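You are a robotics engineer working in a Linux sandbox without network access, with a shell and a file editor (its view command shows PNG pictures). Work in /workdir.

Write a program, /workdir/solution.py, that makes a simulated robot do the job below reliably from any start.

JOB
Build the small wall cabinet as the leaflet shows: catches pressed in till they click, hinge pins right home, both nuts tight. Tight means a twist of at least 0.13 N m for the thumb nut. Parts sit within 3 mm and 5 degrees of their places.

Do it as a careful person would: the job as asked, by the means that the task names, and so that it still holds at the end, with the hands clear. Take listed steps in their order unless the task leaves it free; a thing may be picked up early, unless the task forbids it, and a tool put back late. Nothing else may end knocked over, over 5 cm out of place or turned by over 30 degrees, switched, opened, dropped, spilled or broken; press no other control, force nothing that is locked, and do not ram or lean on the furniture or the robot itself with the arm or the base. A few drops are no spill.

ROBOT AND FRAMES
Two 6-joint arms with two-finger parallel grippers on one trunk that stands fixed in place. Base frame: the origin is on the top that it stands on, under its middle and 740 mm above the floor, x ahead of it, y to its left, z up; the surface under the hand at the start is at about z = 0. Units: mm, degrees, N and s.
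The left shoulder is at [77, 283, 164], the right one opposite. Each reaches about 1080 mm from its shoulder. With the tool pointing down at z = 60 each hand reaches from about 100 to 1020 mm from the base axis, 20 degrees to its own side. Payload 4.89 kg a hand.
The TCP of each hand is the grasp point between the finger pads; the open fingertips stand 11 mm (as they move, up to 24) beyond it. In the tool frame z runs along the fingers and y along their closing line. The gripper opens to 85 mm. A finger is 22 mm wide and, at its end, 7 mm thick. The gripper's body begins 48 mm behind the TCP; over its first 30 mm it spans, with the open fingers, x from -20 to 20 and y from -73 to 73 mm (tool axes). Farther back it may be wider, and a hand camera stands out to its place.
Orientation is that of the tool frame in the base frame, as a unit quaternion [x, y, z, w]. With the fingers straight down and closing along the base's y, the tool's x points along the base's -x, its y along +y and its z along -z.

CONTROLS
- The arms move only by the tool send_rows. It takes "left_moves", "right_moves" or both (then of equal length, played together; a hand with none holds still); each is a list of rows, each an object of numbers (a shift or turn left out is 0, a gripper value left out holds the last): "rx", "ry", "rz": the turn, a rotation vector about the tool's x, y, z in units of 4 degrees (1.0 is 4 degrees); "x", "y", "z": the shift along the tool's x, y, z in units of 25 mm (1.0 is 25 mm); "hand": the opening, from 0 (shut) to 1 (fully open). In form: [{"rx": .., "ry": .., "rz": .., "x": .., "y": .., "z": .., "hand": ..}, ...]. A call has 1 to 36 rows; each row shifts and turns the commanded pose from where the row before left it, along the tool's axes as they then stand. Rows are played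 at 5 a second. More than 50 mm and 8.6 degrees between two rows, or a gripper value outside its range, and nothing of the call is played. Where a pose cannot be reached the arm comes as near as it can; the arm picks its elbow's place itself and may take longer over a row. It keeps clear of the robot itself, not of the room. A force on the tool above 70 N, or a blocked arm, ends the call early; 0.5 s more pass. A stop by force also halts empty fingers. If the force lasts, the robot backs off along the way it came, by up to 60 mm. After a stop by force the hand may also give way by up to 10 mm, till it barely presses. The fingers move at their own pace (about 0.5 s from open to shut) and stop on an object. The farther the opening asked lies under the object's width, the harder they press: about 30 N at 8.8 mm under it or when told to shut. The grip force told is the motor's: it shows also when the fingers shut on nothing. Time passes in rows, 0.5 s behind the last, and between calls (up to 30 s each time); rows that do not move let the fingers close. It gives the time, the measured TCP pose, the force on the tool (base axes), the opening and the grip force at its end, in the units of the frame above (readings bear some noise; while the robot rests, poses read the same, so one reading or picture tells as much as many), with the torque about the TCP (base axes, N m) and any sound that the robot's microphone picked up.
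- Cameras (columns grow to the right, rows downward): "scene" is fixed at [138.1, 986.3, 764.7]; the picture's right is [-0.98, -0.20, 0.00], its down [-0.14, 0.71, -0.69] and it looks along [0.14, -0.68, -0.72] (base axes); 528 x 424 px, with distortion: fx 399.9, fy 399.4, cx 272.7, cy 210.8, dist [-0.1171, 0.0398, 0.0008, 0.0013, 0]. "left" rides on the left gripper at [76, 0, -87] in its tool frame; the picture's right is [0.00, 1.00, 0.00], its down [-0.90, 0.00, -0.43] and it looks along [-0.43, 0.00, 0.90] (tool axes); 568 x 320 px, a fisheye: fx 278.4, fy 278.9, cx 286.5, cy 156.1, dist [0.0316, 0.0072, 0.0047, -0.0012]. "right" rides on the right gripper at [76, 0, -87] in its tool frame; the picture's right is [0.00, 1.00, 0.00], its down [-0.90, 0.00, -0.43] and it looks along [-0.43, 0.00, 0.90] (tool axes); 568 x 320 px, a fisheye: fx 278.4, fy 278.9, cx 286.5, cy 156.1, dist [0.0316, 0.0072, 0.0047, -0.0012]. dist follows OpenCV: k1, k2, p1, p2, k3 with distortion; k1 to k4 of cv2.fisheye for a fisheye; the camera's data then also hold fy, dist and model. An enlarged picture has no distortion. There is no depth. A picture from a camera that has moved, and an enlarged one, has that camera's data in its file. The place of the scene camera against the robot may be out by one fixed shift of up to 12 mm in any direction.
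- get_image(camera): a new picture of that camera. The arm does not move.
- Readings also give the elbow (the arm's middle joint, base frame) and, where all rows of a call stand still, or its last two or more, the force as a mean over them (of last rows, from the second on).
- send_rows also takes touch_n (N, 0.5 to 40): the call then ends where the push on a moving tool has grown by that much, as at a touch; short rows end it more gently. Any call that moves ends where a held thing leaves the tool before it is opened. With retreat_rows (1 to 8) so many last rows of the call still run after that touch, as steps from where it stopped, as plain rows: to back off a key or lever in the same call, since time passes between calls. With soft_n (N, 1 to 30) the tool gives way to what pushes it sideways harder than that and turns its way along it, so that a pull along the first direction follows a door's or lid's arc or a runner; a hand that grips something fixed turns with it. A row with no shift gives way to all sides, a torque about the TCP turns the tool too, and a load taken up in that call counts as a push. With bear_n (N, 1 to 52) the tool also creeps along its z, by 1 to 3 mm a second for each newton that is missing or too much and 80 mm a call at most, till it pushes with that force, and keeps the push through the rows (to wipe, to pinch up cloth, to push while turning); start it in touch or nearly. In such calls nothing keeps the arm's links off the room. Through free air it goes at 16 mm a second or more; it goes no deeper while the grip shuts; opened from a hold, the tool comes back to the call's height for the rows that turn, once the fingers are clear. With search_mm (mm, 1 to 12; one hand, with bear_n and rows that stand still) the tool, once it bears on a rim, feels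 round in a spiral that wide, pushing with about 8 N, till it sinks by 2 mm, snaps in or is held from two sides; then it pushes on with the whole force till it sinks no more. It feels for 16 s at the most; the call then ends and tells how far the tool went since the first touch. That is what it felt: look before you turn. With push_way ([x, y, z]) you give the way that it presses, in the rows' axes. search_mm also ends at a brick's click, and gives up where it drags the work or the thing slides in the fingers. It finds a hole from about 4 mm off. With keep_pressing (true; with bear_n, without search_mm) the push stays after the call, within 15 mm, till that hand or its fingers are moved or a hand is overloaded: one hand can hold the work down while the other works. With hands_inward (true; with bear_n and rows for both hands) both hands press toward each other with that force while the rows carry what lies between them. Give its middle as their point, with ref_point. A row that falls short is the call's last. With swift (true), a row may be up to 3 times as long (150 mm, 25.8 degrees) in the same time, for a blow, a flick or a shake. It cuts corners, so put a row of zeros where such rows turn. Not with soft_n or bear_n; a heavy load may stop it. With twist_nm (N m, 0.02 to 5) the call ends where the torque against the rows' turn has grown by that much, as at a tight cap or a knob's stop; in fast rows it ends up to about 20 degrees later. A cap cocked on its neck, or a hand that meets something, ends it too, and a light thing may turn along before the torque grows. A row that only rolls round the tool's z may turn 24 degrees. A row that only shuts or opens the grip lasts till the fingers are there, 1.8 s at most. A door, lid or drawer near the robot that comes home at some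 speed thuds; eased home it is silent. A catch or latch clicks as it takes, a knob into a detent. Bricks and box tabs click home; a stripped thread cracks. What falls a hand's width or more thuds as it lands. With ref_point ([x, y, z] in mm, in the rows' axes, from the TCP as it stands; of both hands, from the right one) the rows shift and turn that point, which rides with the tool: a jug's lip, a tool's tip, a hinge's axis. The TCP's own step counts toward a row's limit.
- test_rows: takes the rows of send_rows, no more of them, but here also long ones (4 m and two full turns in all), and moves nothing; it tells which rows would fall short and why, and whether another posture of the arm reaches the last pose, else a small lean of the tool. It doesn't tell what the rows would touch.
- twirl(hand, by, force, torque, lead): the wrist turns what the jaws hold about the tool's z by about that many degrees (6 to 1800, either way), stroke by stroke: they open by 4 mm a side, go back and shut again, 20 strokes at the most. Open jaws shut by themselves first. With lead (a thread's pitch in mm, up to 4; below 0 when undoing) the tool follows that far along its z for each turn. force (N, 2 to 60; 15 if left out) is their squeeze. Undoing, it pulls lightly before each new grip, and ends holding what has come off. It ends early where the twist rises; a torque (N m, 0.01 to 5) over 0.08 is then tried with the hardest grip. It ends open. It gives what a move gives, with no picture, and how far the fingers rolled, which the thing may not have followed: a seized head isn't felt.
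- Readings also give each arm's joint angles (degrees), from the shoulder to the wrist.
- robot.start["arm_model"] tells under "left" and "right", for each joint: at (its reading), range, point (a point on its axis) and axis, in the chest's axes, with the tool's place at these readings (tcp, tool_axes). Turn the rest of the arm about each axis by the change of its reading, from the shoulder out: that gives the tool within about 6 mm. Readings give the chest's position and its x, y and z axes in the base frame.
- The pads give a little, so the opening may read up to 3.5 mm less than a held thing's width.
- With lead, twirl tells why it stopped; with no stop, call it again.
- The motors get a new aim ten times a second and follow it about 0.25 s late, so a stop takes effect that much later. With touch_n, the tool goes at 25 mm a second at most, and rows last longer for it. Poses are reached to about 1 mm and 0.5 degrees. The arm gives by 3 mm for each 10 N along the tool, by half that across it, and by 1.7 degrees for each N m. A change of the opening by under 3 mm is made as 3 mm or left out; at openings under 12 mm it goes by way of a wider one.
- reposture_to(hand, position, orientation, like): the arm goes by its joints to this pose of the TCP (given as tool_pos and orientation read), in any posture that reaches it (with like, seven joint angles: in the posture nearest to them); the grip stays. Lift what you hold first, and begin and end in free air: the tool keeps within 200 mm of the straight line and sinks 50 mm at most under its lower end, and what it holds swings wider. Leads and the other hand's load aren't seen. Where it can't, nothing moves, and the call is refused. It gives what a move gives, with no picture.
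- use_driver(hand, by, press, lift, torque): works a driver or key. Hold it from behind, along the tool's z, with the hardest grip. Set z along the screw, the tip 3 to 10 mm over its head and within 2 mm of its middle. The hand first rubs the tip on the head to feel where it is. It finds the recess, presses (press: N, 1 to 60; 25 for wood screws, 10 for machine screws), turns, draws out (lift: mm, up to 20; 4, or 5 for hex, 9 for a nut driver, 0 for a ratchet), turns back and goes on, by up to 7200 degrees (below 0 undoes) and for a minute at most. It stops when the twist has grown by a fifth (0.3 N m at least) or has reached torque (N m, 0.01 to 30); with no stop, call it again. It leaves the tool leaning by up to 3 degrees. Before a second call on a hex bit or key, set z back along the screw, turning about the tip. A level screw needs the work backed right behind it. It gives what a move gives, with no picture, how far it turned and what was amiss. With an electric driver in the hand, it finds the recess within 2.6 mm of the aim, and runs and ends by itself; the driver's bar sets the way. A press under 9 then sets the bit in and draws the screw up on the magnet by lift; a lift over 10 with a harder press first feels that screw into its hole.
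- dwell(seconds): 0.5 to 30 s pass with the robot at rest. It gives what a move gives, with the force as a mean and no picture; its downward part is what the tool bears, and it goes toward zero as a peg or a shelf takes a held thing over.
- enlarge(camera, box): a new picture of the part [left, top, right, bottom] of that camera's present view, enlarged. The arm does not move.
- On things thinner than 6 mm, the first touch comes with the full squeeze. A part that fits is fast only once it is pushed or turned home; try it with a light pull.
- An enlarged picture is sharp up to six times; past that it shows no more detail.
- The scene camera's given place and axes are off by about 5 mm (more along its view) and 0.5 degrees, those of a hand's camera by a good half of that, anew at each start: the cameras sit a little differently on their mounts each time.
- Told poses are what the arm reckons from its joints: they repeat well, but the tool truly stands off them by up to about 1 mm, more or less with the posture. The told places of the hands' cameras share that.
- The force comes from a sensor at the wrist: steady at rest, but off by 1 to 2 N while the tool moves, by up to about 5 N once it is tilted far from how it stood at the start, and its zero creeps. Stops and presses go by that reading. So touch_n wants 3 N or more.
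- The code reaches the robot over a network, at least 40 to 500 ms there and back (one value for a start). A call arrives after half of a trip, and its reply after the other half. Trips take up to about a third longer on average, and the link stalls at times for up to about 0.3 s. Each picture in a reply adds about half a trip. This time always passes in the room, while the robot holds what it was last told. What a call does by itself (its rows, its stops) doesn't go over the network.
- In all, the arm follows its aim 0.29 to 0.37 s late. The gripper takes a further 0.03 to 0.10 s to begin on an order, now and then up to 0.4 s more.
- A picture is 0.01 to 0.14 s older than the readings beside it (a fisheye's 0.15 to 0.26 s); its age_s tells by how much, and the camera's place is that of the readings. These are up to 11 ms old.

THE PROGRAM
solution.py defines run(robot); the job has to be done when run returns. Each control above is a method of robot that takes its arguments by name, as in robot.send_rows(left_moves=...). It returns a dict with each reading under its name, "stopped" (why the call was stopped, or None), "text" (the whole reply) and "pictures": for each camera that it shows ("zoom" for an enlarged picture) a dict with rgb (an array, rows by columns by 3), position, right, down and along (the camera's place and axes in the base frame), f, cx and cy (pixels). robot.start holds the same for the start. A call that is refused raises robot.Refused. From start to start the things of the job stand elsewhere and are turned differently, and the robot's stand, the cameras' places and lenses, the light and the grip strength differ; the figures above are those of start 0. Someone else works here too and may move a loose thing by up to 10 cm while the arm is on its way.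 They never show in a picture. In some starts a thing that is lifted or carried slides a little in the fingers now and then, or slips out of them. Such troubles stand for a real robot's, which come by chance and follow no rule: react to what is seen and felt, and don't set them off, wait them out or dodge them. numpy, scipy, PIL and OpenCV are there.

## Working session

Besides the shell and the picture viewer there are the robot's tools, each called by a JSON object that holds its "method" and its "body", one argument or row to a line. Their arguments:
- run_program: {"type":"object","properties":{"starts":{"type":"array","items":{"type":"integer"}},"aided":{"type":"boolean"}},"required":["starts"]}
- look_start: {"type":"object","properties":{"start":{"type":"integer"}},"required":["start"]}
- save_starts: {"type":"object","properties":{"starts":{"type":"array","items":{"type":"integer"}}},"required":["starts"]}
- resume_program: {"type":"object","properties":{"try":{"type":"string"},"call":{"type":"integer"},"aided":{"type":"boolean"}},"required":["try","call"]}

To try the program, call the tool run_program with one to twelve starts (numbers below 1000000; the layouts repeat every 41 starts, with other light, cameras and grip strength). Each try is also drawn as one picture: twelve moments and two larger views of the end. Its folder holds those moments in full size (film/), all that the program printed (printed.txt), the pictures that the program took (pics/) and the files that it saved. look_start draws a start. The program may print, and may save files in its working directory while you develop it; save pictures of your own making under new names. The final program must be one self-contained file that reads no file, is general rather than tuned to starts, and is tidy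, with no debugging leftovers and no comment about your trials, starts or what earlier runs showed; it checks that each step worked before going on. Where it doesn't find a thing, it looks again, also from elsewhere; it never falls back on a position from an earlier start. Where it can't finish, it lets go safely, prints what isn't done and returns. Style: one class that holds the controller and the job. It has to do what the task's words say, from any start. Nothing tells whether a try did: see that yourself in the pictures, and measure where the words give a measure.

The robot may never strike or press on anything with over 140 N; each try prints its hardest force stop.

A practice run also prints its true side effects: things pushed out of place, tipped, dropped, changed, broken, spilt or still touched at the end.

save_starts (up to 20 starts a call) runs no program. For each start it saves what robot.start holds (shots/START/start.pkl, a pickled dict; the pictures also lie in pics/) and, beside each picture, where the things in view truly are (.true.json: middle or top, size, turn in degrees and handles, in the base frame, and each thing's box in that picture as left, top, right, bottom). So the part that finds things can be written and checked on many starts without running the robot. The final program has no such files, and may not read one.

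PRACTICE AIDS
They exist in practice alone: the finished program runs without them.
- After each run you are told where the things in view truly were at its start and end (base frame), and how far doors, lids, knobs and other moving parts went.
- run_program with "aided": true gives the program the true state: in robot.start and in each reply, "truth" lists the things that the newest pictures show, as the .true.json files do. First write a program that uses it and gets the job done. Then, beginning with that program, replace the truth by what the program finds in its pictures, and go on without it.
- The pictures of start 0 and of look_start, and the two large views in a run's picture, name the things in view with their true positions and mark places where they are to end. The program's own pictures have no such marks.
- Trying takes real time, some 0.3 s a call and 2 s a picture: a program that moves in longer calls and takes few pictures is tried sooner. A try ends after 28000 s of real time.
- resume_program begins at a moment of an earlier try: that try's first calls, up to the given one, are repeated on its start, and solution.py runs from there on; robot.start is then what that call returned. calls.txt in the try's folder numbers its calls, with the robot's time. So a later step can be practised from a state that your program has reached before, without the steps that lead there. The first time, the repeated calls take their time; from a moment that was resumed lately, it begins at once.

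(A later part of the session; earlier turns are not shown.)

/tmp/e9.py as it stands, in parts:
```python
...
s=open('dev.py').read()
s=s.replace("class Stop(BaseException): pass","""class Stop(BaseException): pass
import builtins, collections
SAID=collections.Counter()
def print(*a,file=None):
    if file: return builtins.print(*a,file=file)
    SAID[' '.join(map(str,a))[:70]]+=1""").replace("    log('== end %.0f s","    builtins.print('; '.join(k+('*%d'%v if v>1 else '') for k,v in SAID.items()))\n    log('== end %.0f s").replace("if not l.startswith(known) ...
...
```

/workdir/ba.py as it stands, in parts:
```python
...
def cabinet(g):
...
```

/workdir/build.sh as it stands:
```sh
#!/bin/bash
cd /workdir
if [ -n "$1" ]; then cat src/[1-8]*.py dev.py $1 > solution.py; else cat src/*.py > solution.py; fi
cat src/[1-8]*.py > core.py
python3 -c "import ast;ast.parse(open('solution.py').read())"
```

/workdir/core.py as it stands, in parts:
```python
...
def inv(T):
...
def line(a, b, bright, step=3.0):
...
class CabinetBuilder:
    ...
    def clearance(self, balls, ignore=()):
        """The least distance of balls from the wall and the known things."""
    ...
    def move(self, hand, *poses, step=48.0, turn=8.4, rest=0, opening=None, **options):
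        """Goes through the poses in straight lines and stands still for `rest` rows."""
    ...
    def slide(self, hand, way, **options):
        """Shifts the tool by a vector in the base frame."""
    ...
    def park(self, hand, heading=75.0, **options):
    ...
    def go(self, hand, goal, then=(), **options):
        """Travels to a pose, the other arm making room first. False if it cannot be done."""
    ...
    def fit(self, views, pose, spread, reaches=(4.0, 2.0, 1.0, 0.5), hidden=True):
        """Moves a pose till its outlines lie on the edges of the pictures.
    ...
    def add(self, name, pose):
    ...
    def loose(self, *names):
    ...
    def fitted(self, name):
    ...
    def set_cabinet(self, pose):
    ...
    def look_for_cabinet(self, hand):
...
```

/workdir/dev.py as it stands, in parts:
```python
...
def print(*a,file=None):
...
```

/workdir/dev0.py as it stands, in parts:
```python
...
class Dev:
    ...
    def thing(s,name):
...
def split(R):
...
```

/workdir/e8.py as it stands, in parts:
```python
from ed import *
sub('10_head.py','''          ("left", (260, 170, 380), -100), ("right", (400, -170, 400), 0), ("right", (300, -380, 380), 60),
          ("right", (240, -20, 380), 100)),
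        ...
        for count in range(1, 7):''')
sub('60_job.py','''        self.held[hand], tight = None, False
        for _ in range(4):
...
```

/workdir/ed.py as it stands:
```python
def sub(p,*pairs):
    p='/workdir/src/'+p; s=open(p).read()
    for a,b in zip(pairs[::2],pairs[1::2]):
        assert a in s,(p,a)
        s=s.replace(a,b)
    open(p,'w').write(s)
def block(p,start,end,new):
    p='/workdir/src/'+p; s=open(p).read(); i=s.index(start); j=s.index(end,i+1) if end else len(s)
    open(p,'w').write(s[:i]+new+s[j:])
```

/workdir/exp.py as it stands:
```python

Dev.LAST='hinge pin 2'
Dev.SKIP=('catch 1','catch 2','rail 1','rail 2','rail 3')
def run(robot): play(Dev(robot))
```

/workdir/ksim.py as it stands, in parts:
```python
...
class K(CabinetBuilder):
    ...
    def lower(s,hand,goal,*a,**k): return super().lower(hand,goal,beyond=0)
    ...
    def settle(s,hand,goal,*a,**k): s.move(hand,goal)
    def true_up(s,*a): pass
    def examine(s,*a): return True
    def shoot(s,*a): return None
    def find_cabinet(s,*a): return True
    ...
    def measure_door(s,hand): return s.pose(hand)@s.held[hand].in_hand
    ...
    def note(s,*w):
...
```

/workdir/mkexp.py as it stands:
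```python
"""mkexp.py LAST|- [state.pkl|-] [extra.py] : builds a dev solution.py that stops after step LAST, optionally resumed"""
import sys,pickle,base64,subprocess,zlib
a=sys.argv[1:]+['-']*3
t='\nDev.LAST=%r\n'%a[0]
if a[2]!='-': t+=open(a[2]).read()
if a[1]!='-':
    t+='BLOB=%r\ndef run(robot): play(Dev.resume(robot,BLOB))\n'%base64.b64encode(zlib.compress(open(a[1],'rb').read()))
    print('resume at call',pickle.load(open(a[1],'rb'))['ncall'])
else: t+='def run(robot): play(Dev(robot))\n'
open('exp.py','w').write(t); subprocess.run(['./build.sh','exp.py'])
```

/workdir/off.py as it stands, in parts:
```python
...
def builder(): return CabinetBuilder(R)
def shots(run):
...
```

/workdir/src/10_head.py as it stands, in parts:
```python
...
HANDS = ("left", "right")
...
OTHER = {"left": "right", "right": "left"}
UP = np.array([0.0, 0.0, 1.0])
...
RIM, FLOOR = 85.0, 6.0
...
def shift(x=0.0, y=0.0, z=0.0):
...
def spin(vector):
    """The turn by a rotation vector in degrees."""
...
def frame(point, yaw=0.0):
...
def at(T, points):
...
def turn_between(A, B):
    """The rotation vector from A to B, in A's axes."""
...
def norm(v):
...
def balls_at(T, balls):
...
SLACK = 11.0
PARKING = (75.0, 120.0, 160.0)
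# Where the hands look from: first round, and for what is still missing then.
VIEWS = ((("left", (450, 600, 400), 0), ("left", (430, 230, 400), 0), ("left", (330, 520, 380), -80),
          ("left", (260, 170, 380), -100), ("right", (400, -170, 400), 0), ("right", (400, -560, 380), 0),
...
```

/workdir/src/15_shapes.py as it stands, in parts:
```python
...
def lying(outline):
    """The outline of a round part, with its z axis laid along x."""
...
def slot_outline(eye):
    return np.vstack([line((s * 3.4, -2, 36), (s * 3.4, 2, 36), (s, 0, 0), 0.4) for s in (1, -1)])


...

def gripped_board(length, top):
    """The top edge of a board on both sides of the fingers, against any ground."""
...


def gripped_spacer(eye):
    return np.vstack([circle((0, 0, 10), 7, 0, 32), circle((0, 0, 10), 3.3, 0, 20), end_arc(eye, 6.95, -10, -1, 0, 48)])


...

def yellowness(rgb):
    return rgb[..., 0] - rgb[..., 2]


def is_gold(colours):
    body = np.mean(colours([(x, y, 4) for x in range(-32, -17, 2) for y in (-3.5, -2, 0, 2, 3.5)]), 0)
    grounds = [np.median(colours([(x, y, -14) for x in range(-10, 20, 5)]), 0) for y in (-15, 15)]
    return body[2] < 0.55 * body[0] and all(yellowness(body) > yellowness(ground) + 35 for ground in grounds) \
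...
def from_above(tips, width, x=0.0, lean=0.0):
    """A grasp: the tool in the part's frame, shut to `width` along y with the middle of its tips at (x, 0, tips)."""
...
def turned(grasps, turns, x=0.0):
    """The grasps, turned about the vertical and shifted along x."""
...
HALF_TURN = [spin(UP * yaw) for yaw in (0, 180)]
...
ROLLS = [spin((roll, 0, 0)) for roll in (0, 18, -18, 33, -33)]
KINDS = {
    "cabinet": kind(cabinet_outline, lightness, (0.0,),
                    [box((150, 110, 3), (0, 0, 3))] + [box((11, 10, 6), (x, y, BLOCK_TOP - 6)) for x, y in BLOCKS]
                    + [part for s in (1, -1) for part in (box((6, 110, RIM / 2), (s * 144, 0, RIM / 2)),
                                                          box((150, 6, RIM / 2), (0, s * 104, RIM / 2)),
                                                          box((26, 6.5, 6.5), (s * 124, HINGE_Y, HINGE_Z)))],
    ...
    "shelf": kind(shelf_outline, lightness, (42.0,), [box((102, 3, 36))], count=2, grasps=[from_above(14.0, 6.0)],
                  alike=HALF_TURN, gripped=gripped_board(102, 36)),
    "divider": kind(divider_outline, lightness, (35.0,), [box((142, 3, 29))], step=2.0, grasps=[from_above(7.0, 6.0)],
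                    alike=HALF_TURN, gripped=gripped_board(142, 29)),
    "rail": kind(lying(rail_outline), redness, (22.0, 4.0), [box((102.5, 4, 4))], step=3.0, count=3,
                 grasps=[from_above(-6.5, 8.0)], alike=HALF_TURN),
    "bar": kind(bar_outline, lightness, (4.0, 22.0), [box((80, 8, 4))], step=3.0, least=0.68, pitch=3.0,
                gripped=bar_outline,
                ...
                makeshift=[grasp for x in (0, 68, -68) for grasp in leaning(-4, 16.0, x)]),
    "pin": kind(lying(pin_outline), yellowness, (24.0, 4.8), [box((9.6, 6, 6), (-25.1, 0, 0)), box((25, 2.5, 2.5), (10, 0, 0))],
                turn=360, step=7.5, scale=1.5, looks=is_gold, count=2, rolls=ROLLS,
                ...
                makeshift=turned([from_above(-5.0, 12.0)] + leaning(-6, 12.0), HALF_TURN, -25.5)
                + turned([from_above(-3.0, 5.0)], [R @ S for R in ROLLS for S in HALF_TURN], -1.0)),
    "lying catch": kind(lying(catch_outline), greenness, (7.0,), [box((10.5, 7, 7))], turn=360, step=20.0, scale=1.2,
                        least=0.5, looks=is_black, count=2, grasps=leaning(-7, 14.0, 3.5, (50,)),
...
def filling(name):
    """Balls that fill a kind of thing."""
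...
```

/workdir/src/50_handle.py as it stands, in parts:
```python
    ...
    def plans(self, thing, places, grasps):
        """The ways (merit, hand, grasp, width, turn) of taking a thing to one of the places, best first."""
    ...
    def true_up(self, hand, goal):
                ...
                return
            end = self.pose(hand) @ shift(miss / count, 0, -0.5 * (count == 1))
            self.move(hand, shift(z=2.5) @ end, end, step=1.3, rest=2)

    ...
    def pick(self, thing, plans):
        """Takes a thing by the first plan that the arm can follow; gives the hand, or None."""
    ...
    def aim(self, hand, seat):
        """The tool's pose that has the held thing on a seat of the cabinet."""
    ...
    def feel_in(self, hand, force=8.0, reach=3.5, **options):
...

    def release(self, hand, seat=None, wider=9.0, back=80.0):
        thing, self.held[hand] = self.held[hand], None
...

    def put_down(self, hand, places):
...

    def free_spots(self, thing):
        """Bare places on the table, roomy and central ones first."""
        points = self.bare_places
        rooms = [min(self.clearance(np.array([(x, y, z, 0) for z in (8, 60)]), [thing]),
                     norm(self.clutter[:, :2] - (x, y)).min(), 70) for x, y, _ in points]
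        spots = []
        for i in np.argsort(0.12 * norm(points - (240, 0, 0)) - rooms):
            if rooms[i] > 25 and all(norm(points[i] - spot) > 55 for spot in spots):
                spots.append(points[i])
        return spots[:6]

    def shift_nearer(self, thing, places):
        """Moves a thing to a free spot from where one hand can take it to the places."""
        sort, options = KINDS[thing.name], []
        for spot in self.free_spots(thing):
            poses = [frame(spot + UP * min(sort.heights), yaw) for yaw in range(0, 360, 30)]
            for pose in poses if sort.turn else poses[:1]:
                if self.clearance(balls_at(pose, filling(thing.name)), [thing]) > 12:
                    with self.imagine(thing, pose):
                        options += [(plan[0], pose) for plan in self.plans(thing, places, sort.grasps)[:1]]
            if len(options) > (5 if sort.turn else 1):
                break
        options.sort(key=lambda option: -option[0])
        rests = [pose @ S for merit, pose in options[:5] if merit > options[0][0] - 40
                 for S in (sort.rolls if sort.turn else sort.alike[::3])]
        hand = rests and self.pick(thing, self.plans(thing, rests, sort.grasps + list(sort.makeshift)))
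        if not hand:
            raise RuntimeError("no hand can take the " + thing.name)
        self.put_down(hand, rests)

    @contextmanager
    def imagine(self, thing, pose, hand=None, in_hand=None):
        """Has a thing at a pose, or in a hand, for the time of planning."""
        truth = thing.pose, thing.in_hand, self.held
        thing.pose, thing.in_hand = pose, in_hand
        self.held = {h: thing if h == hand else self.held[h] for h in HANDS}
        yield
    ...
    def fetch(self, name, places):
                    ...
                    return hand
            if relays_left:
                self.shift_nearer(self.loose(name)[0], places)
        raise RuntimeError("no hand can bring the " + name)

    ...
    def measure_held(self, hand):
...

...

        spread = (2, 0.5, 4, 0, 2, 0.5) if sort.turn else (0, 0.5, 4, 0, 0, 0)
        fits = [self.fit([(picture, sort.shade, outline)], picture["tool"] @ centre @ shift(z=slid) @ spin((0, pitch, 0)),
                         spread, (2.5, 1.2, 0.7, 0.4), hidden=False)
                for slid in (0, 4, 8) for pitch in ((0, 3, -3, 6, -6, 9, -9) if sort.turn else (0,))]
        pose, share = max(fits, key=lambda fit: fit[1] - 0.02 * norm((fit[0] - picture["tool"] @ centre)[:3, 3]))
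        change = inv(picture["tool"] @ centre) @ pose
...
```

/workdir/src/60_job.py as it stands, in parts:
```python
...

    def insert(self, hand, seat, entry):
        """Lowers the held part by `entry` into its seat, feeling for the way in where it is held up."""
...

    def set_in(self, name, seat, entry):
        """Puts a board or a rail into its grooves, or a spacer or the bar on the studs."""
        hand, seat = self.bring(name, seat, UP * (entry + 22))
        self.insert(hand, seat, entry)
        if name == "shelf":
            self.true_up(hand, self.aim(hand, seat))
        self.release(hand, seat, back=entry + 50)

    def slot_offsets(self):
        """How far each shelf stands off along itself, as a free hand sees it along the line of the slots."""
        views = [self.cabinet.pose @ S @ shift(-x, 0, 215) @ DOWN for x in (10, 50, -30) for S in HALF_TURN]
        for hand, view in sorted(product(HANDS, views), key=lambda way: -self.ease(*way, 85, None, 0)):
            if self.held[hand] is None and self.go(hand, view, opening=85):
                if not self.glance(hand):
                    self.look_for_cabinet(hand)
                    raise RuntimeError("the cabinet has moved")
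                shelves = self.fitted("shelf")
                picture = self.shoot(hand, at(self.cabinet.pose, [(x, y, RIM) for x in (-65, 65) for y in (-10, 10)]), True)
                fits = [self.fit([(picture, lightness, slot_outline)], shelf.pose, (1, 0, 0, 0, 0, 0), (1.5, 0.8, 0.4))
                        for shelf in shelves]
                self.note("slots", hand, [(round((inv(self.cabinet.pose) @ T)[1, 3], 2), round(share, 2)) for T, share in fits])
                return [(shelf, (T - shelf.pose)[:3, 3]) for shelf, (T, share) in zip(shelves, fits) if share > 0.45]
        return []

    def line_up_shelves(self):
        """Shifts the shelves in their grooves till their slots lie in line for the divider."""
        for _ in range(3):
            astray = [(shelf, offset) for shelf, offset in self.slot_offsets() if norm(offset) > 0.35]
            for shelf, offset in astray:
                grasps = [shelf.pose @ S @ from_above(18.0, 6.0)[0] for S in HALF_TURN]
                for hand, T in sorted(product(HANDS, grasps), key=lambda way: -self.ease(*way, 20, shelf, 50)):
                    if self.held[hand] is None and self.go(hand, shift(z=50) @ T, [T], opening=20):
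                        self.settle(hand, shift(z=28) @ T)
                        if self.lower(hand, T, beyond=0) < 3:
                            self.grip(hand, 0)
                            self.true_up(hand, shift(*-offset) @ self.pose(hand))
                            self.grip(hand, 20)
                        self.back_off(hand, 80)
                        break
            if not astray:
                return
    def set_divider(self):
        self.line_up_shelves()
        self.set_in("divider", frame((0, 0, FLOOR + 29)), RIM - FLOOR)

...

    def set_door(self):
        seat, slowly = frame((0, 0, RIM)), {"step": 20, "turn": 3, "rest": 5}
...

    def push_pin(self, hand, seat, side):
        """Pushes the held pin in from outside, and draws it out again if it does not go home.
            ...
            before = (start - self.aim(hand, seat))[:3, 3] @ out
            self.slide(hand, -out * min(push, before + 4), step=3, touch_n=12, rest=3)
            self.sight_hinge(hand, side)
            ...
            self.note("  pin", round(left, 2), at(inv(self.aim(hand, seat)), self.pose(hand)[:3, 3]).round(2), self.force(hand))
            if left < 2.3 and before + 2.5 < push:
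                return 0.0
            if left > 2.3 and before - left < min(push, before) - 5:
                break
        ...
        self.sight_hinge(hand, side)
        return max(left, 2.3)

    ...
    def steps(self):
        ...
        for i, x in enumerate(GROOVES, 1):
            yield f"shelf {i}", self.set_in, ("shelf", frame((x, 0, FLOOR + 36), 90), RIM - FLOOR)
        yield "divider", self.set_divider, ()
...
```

View /workdir/view/a.png

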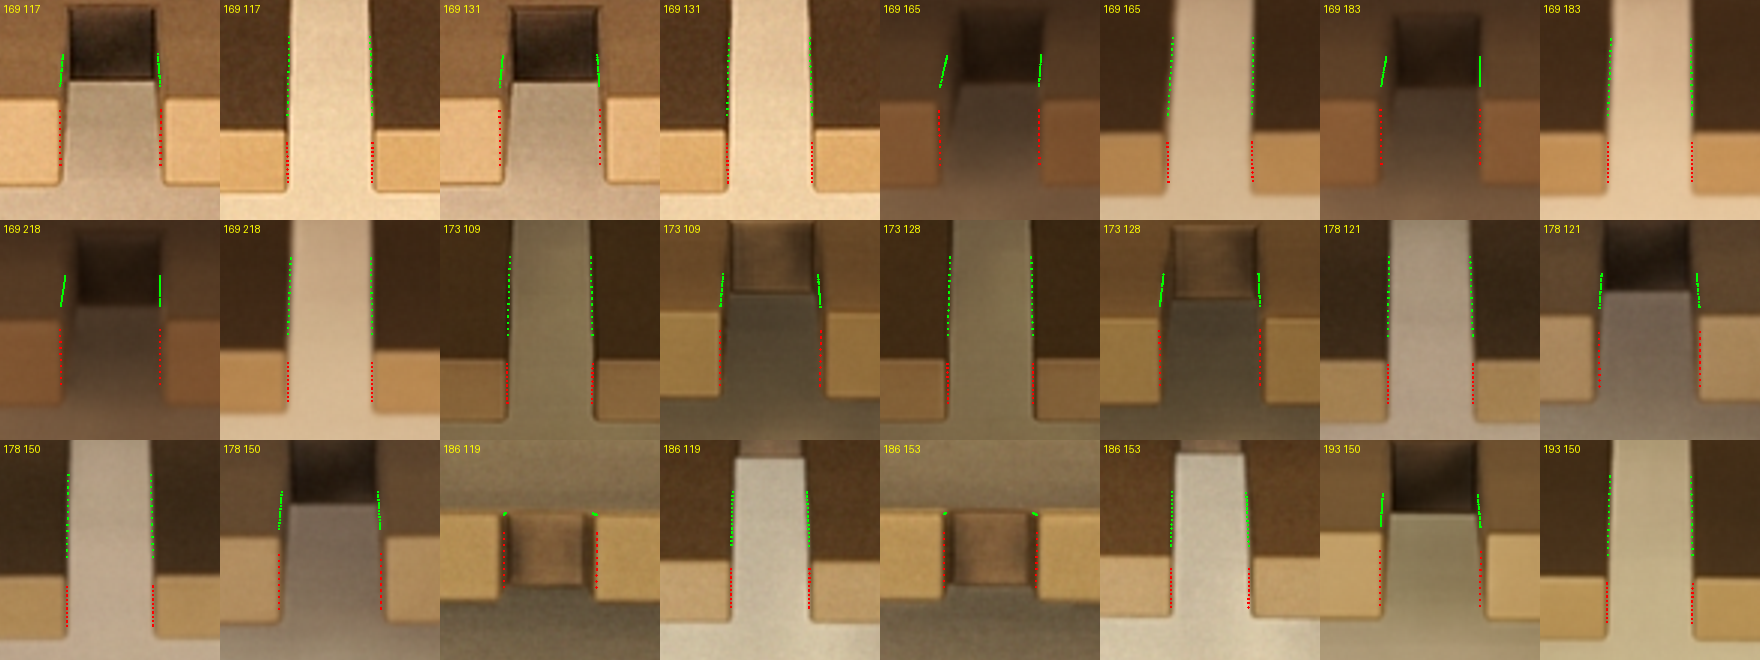

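```bash
cd /workdir && cat > t2.py <<'E'
from off import *
for r in sorted(glob.glob('runs/031*')):
    calls=[int(l.split()[0][1:]) for l in open(r+'/log.txt') if ' slots ' in l]
    P={p['call']:p for p in shots(r)}
    for c in calls:
        p=P[c]; s=builder(); s.mount[p['hand']]=p['mount']; o=[]
        for n,pose,*_ in p['things']:
            if n!='shelf': continue
            e=[(inv(pose)@s.fit([(p,yellowness,lambda eye:line((k*3.6,-2,36),(k*3.6,2,36),(k,0,0),.4))],pose,(1,0,0,0,0,0),(1.5,.8,.4))[0])[0,3] for k in(1,-1)]
            T,sh=s.fit([(p,yellowness,lambda eye:np.vstack([line((k*3.65,-2,36),(k*3.65,2,36),(k,0,0),.4) for k in(1,-1)]))],pose,(1,0,0,0,0,0),(1.5,1.0))
            o.append('mid %5.2f w %.2f both %5.2f/%.1f |'%(np.mean(e),7.2+e[0]-e[1],(inv(pose)@T)[0,3],sh))
        print(r[9:],c,*o)
E
python3 t2.py
```

```text
start169 117 mid -0.72 w 6.61 both -0.47/0.7 | mid -0.61 w 6.87 both -0.58/1.0 |
start169 131 mid -0.22 w 6.73 both -0.16/1.0 | mid -0.48 w 6.87 both -0.45/1.0 |
start169 165 mid  0.51 w 6.92 both  0.49/1.0 | mid  0.72 w 7.01 both  0.71/1.0 |
start169 183 mid  0.58 w 6.92 both  0.57/1.0 | mid -0.07 w 7.01 both -0.07/1.0 |
start169 218 mid -0.09 w 6.84 both -0.09/1.0 | mid -0.72 w 7.04 both -0.71/1.0 |
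start173 109 mid -0.50 w 7.33 both -0.50/1.0 | mid -0.68 w 6.90 both -0.66/1.0 |
start173 128 mid -0.52 w 7.30 both -0.52/1.0 | mid -0.31 w 6.84 both -0.29/1.0 |
start178 121 mid  1.12 w 6.94 both  1.09/1.0 | mid -0.28 w 6.85 both -0.27/1.0 |
start178 150 mid  0.39 w 6.99 both  0.39/1.0 | mid -0.23 w 6.79 both -0.21/1.0 |
start186 119 mid -0.49 w 6.88 both -0.47/1.0 | mid  0.04 w 6.91 both  0.04/1.0 |
start186 153 mid -0.15 w 6.96 both -0.15/1.0 | mid  0.77 w 6.91 both  0.75/1.0 |
start193 150 mid -1.08 w 6.79 both -0.97/1.0 | mid -0.53 w 6.89 both -0.51/1.0 |
start193 164 mid -0.23 w 6.78 both -0.20/1.0 | mid -0.40 w 6.95 both -0.39/1.0 |
start193 200 mid -0.30 w 6.79 both -0.27/1.0 | mid  0.05 w 6.97 both  0.05/1.0 |
start193 214 mid -0.44 w 6.88 both -0.42/1.0 | mid -0.44 w 6.92 both -0.43/1.0 |
```

```bash
cd /workdir && sed -n '/def measure_held/,/def measure_door/p' src_bak_028/50_handle.py; grep -h "held \(shelf\|divider\|bar\)" runs/028*/log.txt | awk '{$1="";print}' | sort | head -70
```

```text
    def measure_held(self, hand):
        """Follows a thing that has slid in the fingers."""
        thing = self.held[hand]
        sort = KINDS[thing.name]
        if sort.gripped is None:
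            return
        points = at(thing.in_hand, corners(thing.name, 5))
        points[:, 0] = np.maximum(points[:, 0], -18)
        picture = self.shoot(hand, at(self.pose(hand), points))
        centre = shift(z=fingertip(thing.width) - 8)

        def outline(eye):
            edges = placed_at(inv(centre) @ thing.in_hand, sort.gripped)(eye)
            x, y = edges[:, 0], np.abs(edges[:, 1])
            return edges[(x > 13) | (x > -13) & (y < 4.5) & (thing.width > 11)]

        spread = (2, 0.5, 4, 0, 2, 0.5) if sort.turn else (0, 0.5, 4, 0, 0, 0)
        fits = [self.fit([(picture, sort.shade, outline)], picture["tool"] @ centre @ shift(z=slid), spread,
                         (2.5, 1.2, 0.7, 0.4), hidden=False) for slid in (0, 4, 8)]
        pose, share = max(fits, key=lambda fit: fit[1] - 0.02 * norm((fit[0] - picture["tool"] @ centre)[:3, 3]))
        change = inv(picture["tool"] @ centre) @ pose
        self.note("  held", thing.name, round(share, 2), change[:3, 3].round(1), turn_between(np.eye(4), change)[1:].round(1))
        if share > 0.75 and (norm(change[:3, 3]) > 2 or norm(turn_between(np.eye(4), change)) > 2):
            change[1, 3] = 0
            thing.in_hand = centre @ change @ inv(centre) @ thing.in_hand

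    def measure_door(self, hand):
 held bar 0.54 [ 1.2 -0.2 1.1] [ 0.2 -0.1]
 held bar 0.6 [0.8 0.2 0.1] [-3.7 -0.1]
 held bar 0.61 [-0.7 -0.2 0.7] [-0.1 0.2]
 held bar 0.71 [-0. -0. 2.5] [ 1.3 -0.1]
 held bar 0.73 [-0. 0. 1.] [-0.5 -0.1]
 held bar 0.85 [ 0.1 -0.1 3.7] [1.5 0.1]
 held bar 1.0 [ 0.1 -0. 0.3] [-0. -0.1]
 held divider 0.51 [-0.4 -0.1 -0.8] [-0.5 -0.1]
 held divider 0.55 [-1. -0.3 -2.2] [-0.8 0. ]
 held divider 0.56 [ 0.1 -0.5 -1.3] [-0.3 0.4]
 held divider 0.56 [-0.2 0.2 -0.4] [-0.2 -0.2]
 held divider 0.56 [-1.4 -0.3 2.1] [-2.1 0.2]
 held divider 0.57 [0.9 0.1 2. ] [-0.2 -0.3]
 held divider 0.59 [-0.6 -0.1 -1.9] [-0.8 0.1]
 held divider 0.61 [-0.6 0. -6. ] [ 6.7 -0.2]
 held divider 0.63 [-1.2 -0.2 -2.5] [-0.7 0.2]
 held divider 0.64 [-0.6 -0.1 -5.4] [ 7.7 -0.1]
 held divider 0.66 [-0.3 -0. 2.9] [-0.9 -0.1]
 held divider 0.74 [-0.8 -0.2 -0.3] [ 0.1 -0. ]
 held divider 0.75 [-0.1 -0.1 -3.2] [4. 0.]
 held divider 0.78 [-0.1 -0.1 -7.4] [5.1 0.1]
 held divider 0.78 [-1.1 0.7 7. ] [-0.3 -0.3]
 held divider 0.79 [-0. -0.1 1.6] [-2.2 0.2]
 held divider 0.79 [-1.2 -0.1 2.7] [ 0.2 -0. ]
 held divider 0.84 [-0.2 -0.1 0.2] [0.7 0.1]
 held divider 0.87 [-0.2 -0.1 1.8] [-1.9 0. ]
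 held divider 0.89 [-0.8 -0.1 0.2] [ 0.7 -0. ]
 held divider 0.91 [ 0.5 -0.2 -1.1] [-0.7 0.1]
 held divider 0.93 [ 0.1 -0.2 -1.5] [-0.6 0. ]
 held shelf 0.87 [-0.3 -0.1 -0. ] [0.6 0. ]
 held shelf 0.88 [-0.2 -0. 0.1] [ 0.7 -0. ]
 held shelf 0.88 [-0.3 -0.1 -0.3] [0.6 0. ]
 held shelf 0.89 [-0.1 -0.1 -0.4] [ 1. -0.]
 held shelf 0.89 [-0.4 -0. -0.2] [0.9 0. ]
 held shelf 0.9 [ 0.2 -0.1 0.1] [0.4 0. ]
 held shelf 0.9 [-0.2 -0.1 0. ] [0.7 0.1]
 held shelf 0.91 [-0.1 -0.1 -0.2] [1.2 0. ]
 held shelf 0.91 [-0.2 -0. -0.5] [ 0.1 -0. ]
 held shelf 0.93 [ 0.2 -0.1 -0.3] [0.7 0. ]
 held shelf 0.93 [-0.1 -0. -1.1] [ 1.2 -0. ]
 held shelf 0.93 [-0.3 -0.1 -0.4] [ 0.9 -0. ]
 held shelf 0.93 [-0.4 -0.1 -0.2] [ 1. -0.]
 held shelf 0.95 [ 0.4 -0. -0.4] [ 0. -0.]
 held shelf 0.97 [ 0.3 -0. 0.6] [ 0.6 -0. ]
 held shelf 0.98 [ 0.3 -0. 0.7] [0.5 0. ]
```

```bash
cd /workdir && cp -r src src_bak_031 && cat > e.py <<'E'
from ed import *
sub('15_shapes.py',
'''    return np.vstack([line((s * 3.4, -2, 36), (s * 3.4, 2, 36), (s, 0, 0), 0.4) for s in (1, -1)])''',
'''    return np.vstack([line((s * 3.45, -2, 36), (s * 3.45, 2, 36), (s, 0, 0), 0.4) for s in (1, -1)])''',
'''def yellowness(rgb):
    return rgb[..., 0] - rgb[..., 2]
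''','''def yellowness(rgb):
    return rgb[..., 0] - rgb[..., 2]


def goldness(rgb):
    return 200 * yellowness(rgb) / (rgb[..., 0] + rgb[..., 2] + 30)
''',
'lying(pin_outline), yellowness,','lying(pin_outline), goldness,',
''',
                  alike=HALF_TURN, gripped=gripped_board(102, 36)),''',''',
                  alike=HALF_TURN),''',
'alike=HALF_TURN, gripped=gripped_board(142, 29)),','alike=HALF_TURN),',
'''                + turned([from_above(-3.0, 5.0)], [R @ S for R in ROLLS for S in HALF_TURN], -1.0)),''',
'''                + turned([from_above(-3.0, 5.0)], [R @ S for R in ROLLS for S in HALF_TURN], -1.0)
                + turned([from_above(-3.0, 70.0)], [R @ spin(UP * yaw) for R in ROLLS for yaw in (90, -90)], 0.4)),''')
block('15_shapes.py','def gripped_board','def gripped_spacer','')
sub('50_handle.py',
'''        fits = [self.fit([(picture, sort.shade, outline)], picture["tool"] @ centre @ shift(z=slid) @ spin((0, pitch, 0)),
                         spread, (2.5, 1.2, 0.7, 0.4), hidden=False)
                for slid in (0, 4, 8) for pitch in ((0, 3, -3, 6, -6, 9, -9) if sort.turn else (0,))]
''','''        fits = [self.fit([(picture, sort.shade, outline)], picture["tool"] @ centre @ shift(z=slid), spread,
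                         (2.5, 1.2, 0.7, 0.4), hidden=False) for slid in (0, 4, 8)]
''',
'''shift(miss / count, 0, -0.5 * (count == 1))''','''shift(miss / count, 0, 0.9 * (-1) ** count)''',
'''    def release(self''','''    def sway(self, hand, radius):
        """Rubs the held part round on what it rests on, so that it can drop into a gap close by."""
        start, steps = self.pose(hand), np.arange(1, 31)
        sizes = radius * np.sqrt(np.sin(np.pi * steps / 30).clip(0))
        self.move(hand, *(shift(size * np.cos(0.63 * i), size * np.sin(0.63 * i)) @ start @ spin(UP * 0.2 * size * np.sin(i))
                          for i, size in zip(steps, sizes)), rest=3)

    def release(self''')
block('50_handle.py','    def free_spots','    @contextmanager','''    def free_spots(self, thing):
        """Bare places on the table, roomy and central ones first."""
        points = self.bare_places
        rooms = [min(self.clearance(np.array([(x, y, z, 0) for z in (8, 60)]), [thing]),
                     norm(self.clutter[:, :2] - (x, y)).min(), 70) for x, y, _ in points]
        spots = []
        for i in np.argsort(0.12 * norm(points - (240, 0, 0)) - rooms):
            if rooms[i] > 25 and all(norm(points[i] - spot) > 55 for spot in spots):
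                spots.append(points[i])
        return spots[:12]

    def halfway_places(self, thing, places):
        """For each free spot, the poses there from which one hand can take a thing to the places."""
        sort = KINDS[thing.name]
        for spot in self.free_spots(thing):
            options = []
            for pose in [frame(spot + UP * min(sort.heights), yaw) for yaw in (range(0, 360, 30) if sort.turn else (0,))]:
                if self.clearance(balls_at(pose, filling(thing.name)), [thing]) > 12:
                    with self.imagine(thing, pose):
                        options += [(plan[0], pose) for plan in self.plans(thing, places, sort.grasps)[:1]]
            options.sort(key=lambda option: -option[0])
            yield [pose @ S for merit, pose in options[:6] if merit > options[0][0] - 60
                   for S in (sort.rolls if sort.turn else sort.alike[::3])]

    def shift_nearer(self, thing, places):
        """Moves a thing to a free spot from where one hand can take it to the places. False if no hand can."""
        sort, spots = KINDS[thing.name], self.halfway_places(thing, places)
        for count in (2, 4, 6):
            rests = [pose for poses in islice(spots, count) for pose in poses]
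            hand = rests and self.pick(thing, self.plans(thing, rests, sort.grasps + list(sort.makeshift)))
            if hand:
                self.put_down(hand, rests)
                return True
        return False

''')
sub('50_handle.py','''            if relays_left:
                self.shift_nearer(self.loose(name)[0], places)
''','''            if not (relays_left and any(self.shift_nearer(thing, places) for thing in self.loose(name))):
                break
''')
block('60_job.py','    def insert','    def slot_offsets','''    def set_in(self, name, seat, entry):
        """Lowers a rail by `entry` into its notches, or a spacer or the bar on to the studs."""
        hand, seat = self.bring(name, seat, UP * (entry + 22))
        goal, seated = self.aim(hand, seat), min(entry / 2, 12)
        self.settle(hand, shift(z=entry + 9) @ goal)
        short = self.lower(hand, goal, 5)
        self.note("  short", round(short, 2))
        for _ in range(3):
            if short > seated:
                self.feel_in(hand)
                short = self.lower(hand, goal, 6)
                self.note("  short", round(short, 2), at(inv(goal), self.pose(hand)[:3, 3]).round(2))
        if short > seated:
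            self.slide(hand, UP * (entry + 25 - short), step=15)
            raise RuntimeError("the " + name + " did not go in")
        if short > 2:
            self.note("  pressed", round(self.lower(hand, goal, 14), 2))
        self.release(hand, seat, back=entry + 50)

    def enter_grooves(self, hand, goal):
        """Lowers a board just past the rim. An end that catches there turns it in the fingers, so it is felt for at rest."""
        self.settle(hand, shift(z=RIM - FLOOR + 14) @ goal)
        force, torque = self.force(hand), self.torque(hand)
        for down, radius in ((17, 1.2), (1, 2.2), (1, 3.0), (3, None)):
            self.slide(hand, UP * -down, step=3, touch_n=10, rest=5)
            borne, tipped = (self.force(hand) - force)[2], norm((self.torque(hand) - torque)[:2])
            self.note("  rim", (self.force(hand) - force).round(1), round(tipped, 2), at(inv(goal), self.pose(hand)[:3, 3]).round(2))
            if borne < (0.7 if tipped > 0.1 else 2.5):
                return True
            if radius:
                self.sway(hand, radius)
        return False

    def set_board(self, name, seat):
        """Slides a shelf or the divider down its grooves. One that sticks goes back to be gripped anew."""
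        hand, seat = self.bring(name, seat, UP * (RIM - FLOOR + 26))
        goal, short = self.aim(hand, seat), RIM - FLOOR
        for radius in (1.0, 1.5, 1.0, 2.0, None) if self.enter_grooves(hand, goal) else ():
            short = self.lower(hand, goal, 5)
            self.note("  short", round(short, 2), at(inv(goal), self.pose(hand)[:3, 3]).round(2))
            if short < 15 or radius is None:
                break
            self.sway(hand, radius)
            self.slide(hand, UP * 2)
        if short >= 15:
            self.slide(hand, UP * (RIM + 25 - short), step=10)
            self.hindered.append((hand, goal))
            self.set_aside(hand)
            raise RuntimeError("the " + name + " did not go in")
        if short > 2:
            self.note("  pressed", round(self.lower(hand, goal, 14), 2))
        if name == "shelf":
            self.true_up(hand, goal)
        self.release(hand, seat, back=RIM + 45)

''')
sub('60_job.py',
'''self.fit([(picture, lightness, slot_outline)], shelf.pose, (1, 0, 0, 0, 0, 0), (1.5, 0.8, 0.4))''',
'''self.fit([(picture, yellowness, slot_outline)], shelf.pose, (1, 0, 0, 0, 0, 0), (1.5, 1.0, 0.8))''',
'if norm(offset) > 0.35]','if norm(offset) > 0.42]',
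'''self.set_in("divider", frame((0, 0, FLOOR + 29)), RIM - FLOOR)''','''self.set_board("divider", frame((0, 0, FLOOR + 29)))''',
'''self.set_in, ("shelf", frame((x, 0, FLOOR + 36), 90), RIM - FLOOR)''','''self.set_board, ("shelf", frame((x, 0, FLOOR + 36), 90))''',
'''            if left < 2.3 and before + 2.5 < push:''','''            if left < 4 and before + 2.5 < push:''',
'''            if left > 2.3 and before - left''','''            if left > 4 and before - left''',
'return max(left, 2.3)','return max(left, 4.0)',
'''        self.slide(hand, -out * min(push, before + 4)''','''        self.slide(hand, -out * min(push, before + 4)''')
block('60_job.py','    def set_door','    def push_pin','''    def look_past_door(self, hand, seat):
        """Measures the cabinet from beside it, where the held door does not hide it."""
        for aside in (130, 90, 60):
            if self.go(hand, shift(*self.cabinet.pose[:3, :3] @ (0, -aside, 100)) @ self.aim(hand, seat), **SLOWLY):
                picture = self.shoot(hand, at(self.cabinet.pose, [(x, y, RIM) for x in (-170, 170) for y in (0, 130)]))
                if self.find_cabinet(picture) or self.find_cabinet(picture, 120):
                    return
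        self.note("cabinet unseen")
        self.park(hand, **SLOWLY)
        self.look_for_cabinet(OTHER[hand])

    def lay_door(self, seat):
        hand = self.fetch("door", [self.cabinet.pose @ seat])
        self.measure_door(hand)
        self.look_past_door(hand, seat)
        if not self.go(hand, shift(z=30) @ self.aim(hand, seat), [self.aim(hand, seat)], **SLOWLY):
            raise RuntimeError("no way to the cabinet with the door")
        if not any(self.mesh_knuckles(hand, seat, sway) for sway in (1.5, 2.4)):
            raise RuntimeError("the door's knuckles did not go between the cabinet's")
        self.release(hand, seat, 20, 100)

    def set_door(self):
        if not self.fitted("door"):
            self.lay_door(frame((0, 0, RIM)))
        door, = self.fitted("door")
        body, hand = self.cabinet.pose, min(HANDS, key=lambda hand: norm((self.pose(hand) - door.pose)[:2, 3]))
        pose, _ = self.fit([(self.look_for_cabinet(hand), lightness, face_outline)], door.pose, (3, 3, 5, 2, 2, 1),
                           (3, 1.5, 0.7, 0.4))
        self.note("  lies", round(_, 2), (pose - door.pose)[:3, 3].round(1), turn_between(door.pose, pose).round(1))
        if pose[2, 3] > RIM + 4 or norm(turn_between(door.pose, pose)) > 2.5:
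            door.seat, door.pose = None, pose
            self.set_cabinet(body)
            raise RuntimeError("the door does not lie flat on the cabinet")

''')
sub('10_head.py','PARKING = (75.0, 120.0, 160.0)\n','PARKING = (75.0, 120.0, 160.0)\nSLOWLY = {"step": 20, "turn": 3, "rest": 5}\n')
E
PYTHONPATH=. python3 e.py && ./build.sh && sed -i 's/    def true_up(s,\*a): pass/    def true_up(s,*a): pass\n    def slot_offsets(s): return []\n    def sway(s,*a): pass/' ksim.py && (timeout 280 python3 ksim.py 5 2 & timeout 280 python3 ksim.py 14 29; wait)
```

```text
14 OK 73s t0/64 r2123 pull-17 scR lcR lcL50 scL shR shL diL raL raL raL doL piL33 piL piR piR spR spL baL nuR nuR
29 OK 43s t0/57 r2213 pull-15 lcR50 scR lcL12 lcR50 scR shL shL diL raR raL raL doL piR piR piR spL spL baL nuL nuR
5 OK 156s t2/72 r2321 pull-16 lcR lcR50 scR lcR lcR50 scR shL shL diL raL raL raR doL piR18 piR piL piL spR spR baR nuR nuL
2 OK 33s t0/47 r1682 scR lcR lcL50 scL shL shL diL raL raL raL doL piL piL24 piL spL spL baL nuL nuL36 nuL
```

```bash
cd /workdir && cat > x_s3.py <<'E'
Dev.SKIP=('catch 1','catch 2','rail 1','rail 2','rail 3')
_bring=Dev.bring; SEEN=set()
def bring(s,name,*a):
    hand,seat=_bring(s,name,*a)
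    if name in('shelf','divider') and s.tag not in SEEN:
        SEEN.add(s.tag); rng=np.random.default_rng(int(abs(s.cabinet.pose[0,3])*1000))
        e=[(0,1.3),(2.0,0),(0,0),(0,-1.8),(-2.5,0),(0,5),(1.5,1.2)][rng.integers(7)]
        s.note('INJECT',e); s.held[hand].in_hand=s.held[hand].in_hand@shift(*e)
    return hand,seat
Dev.bring=bring
E
python3 mkexp.py "hinge pin 2" - x_s3.py
```

```text
(no output)
```

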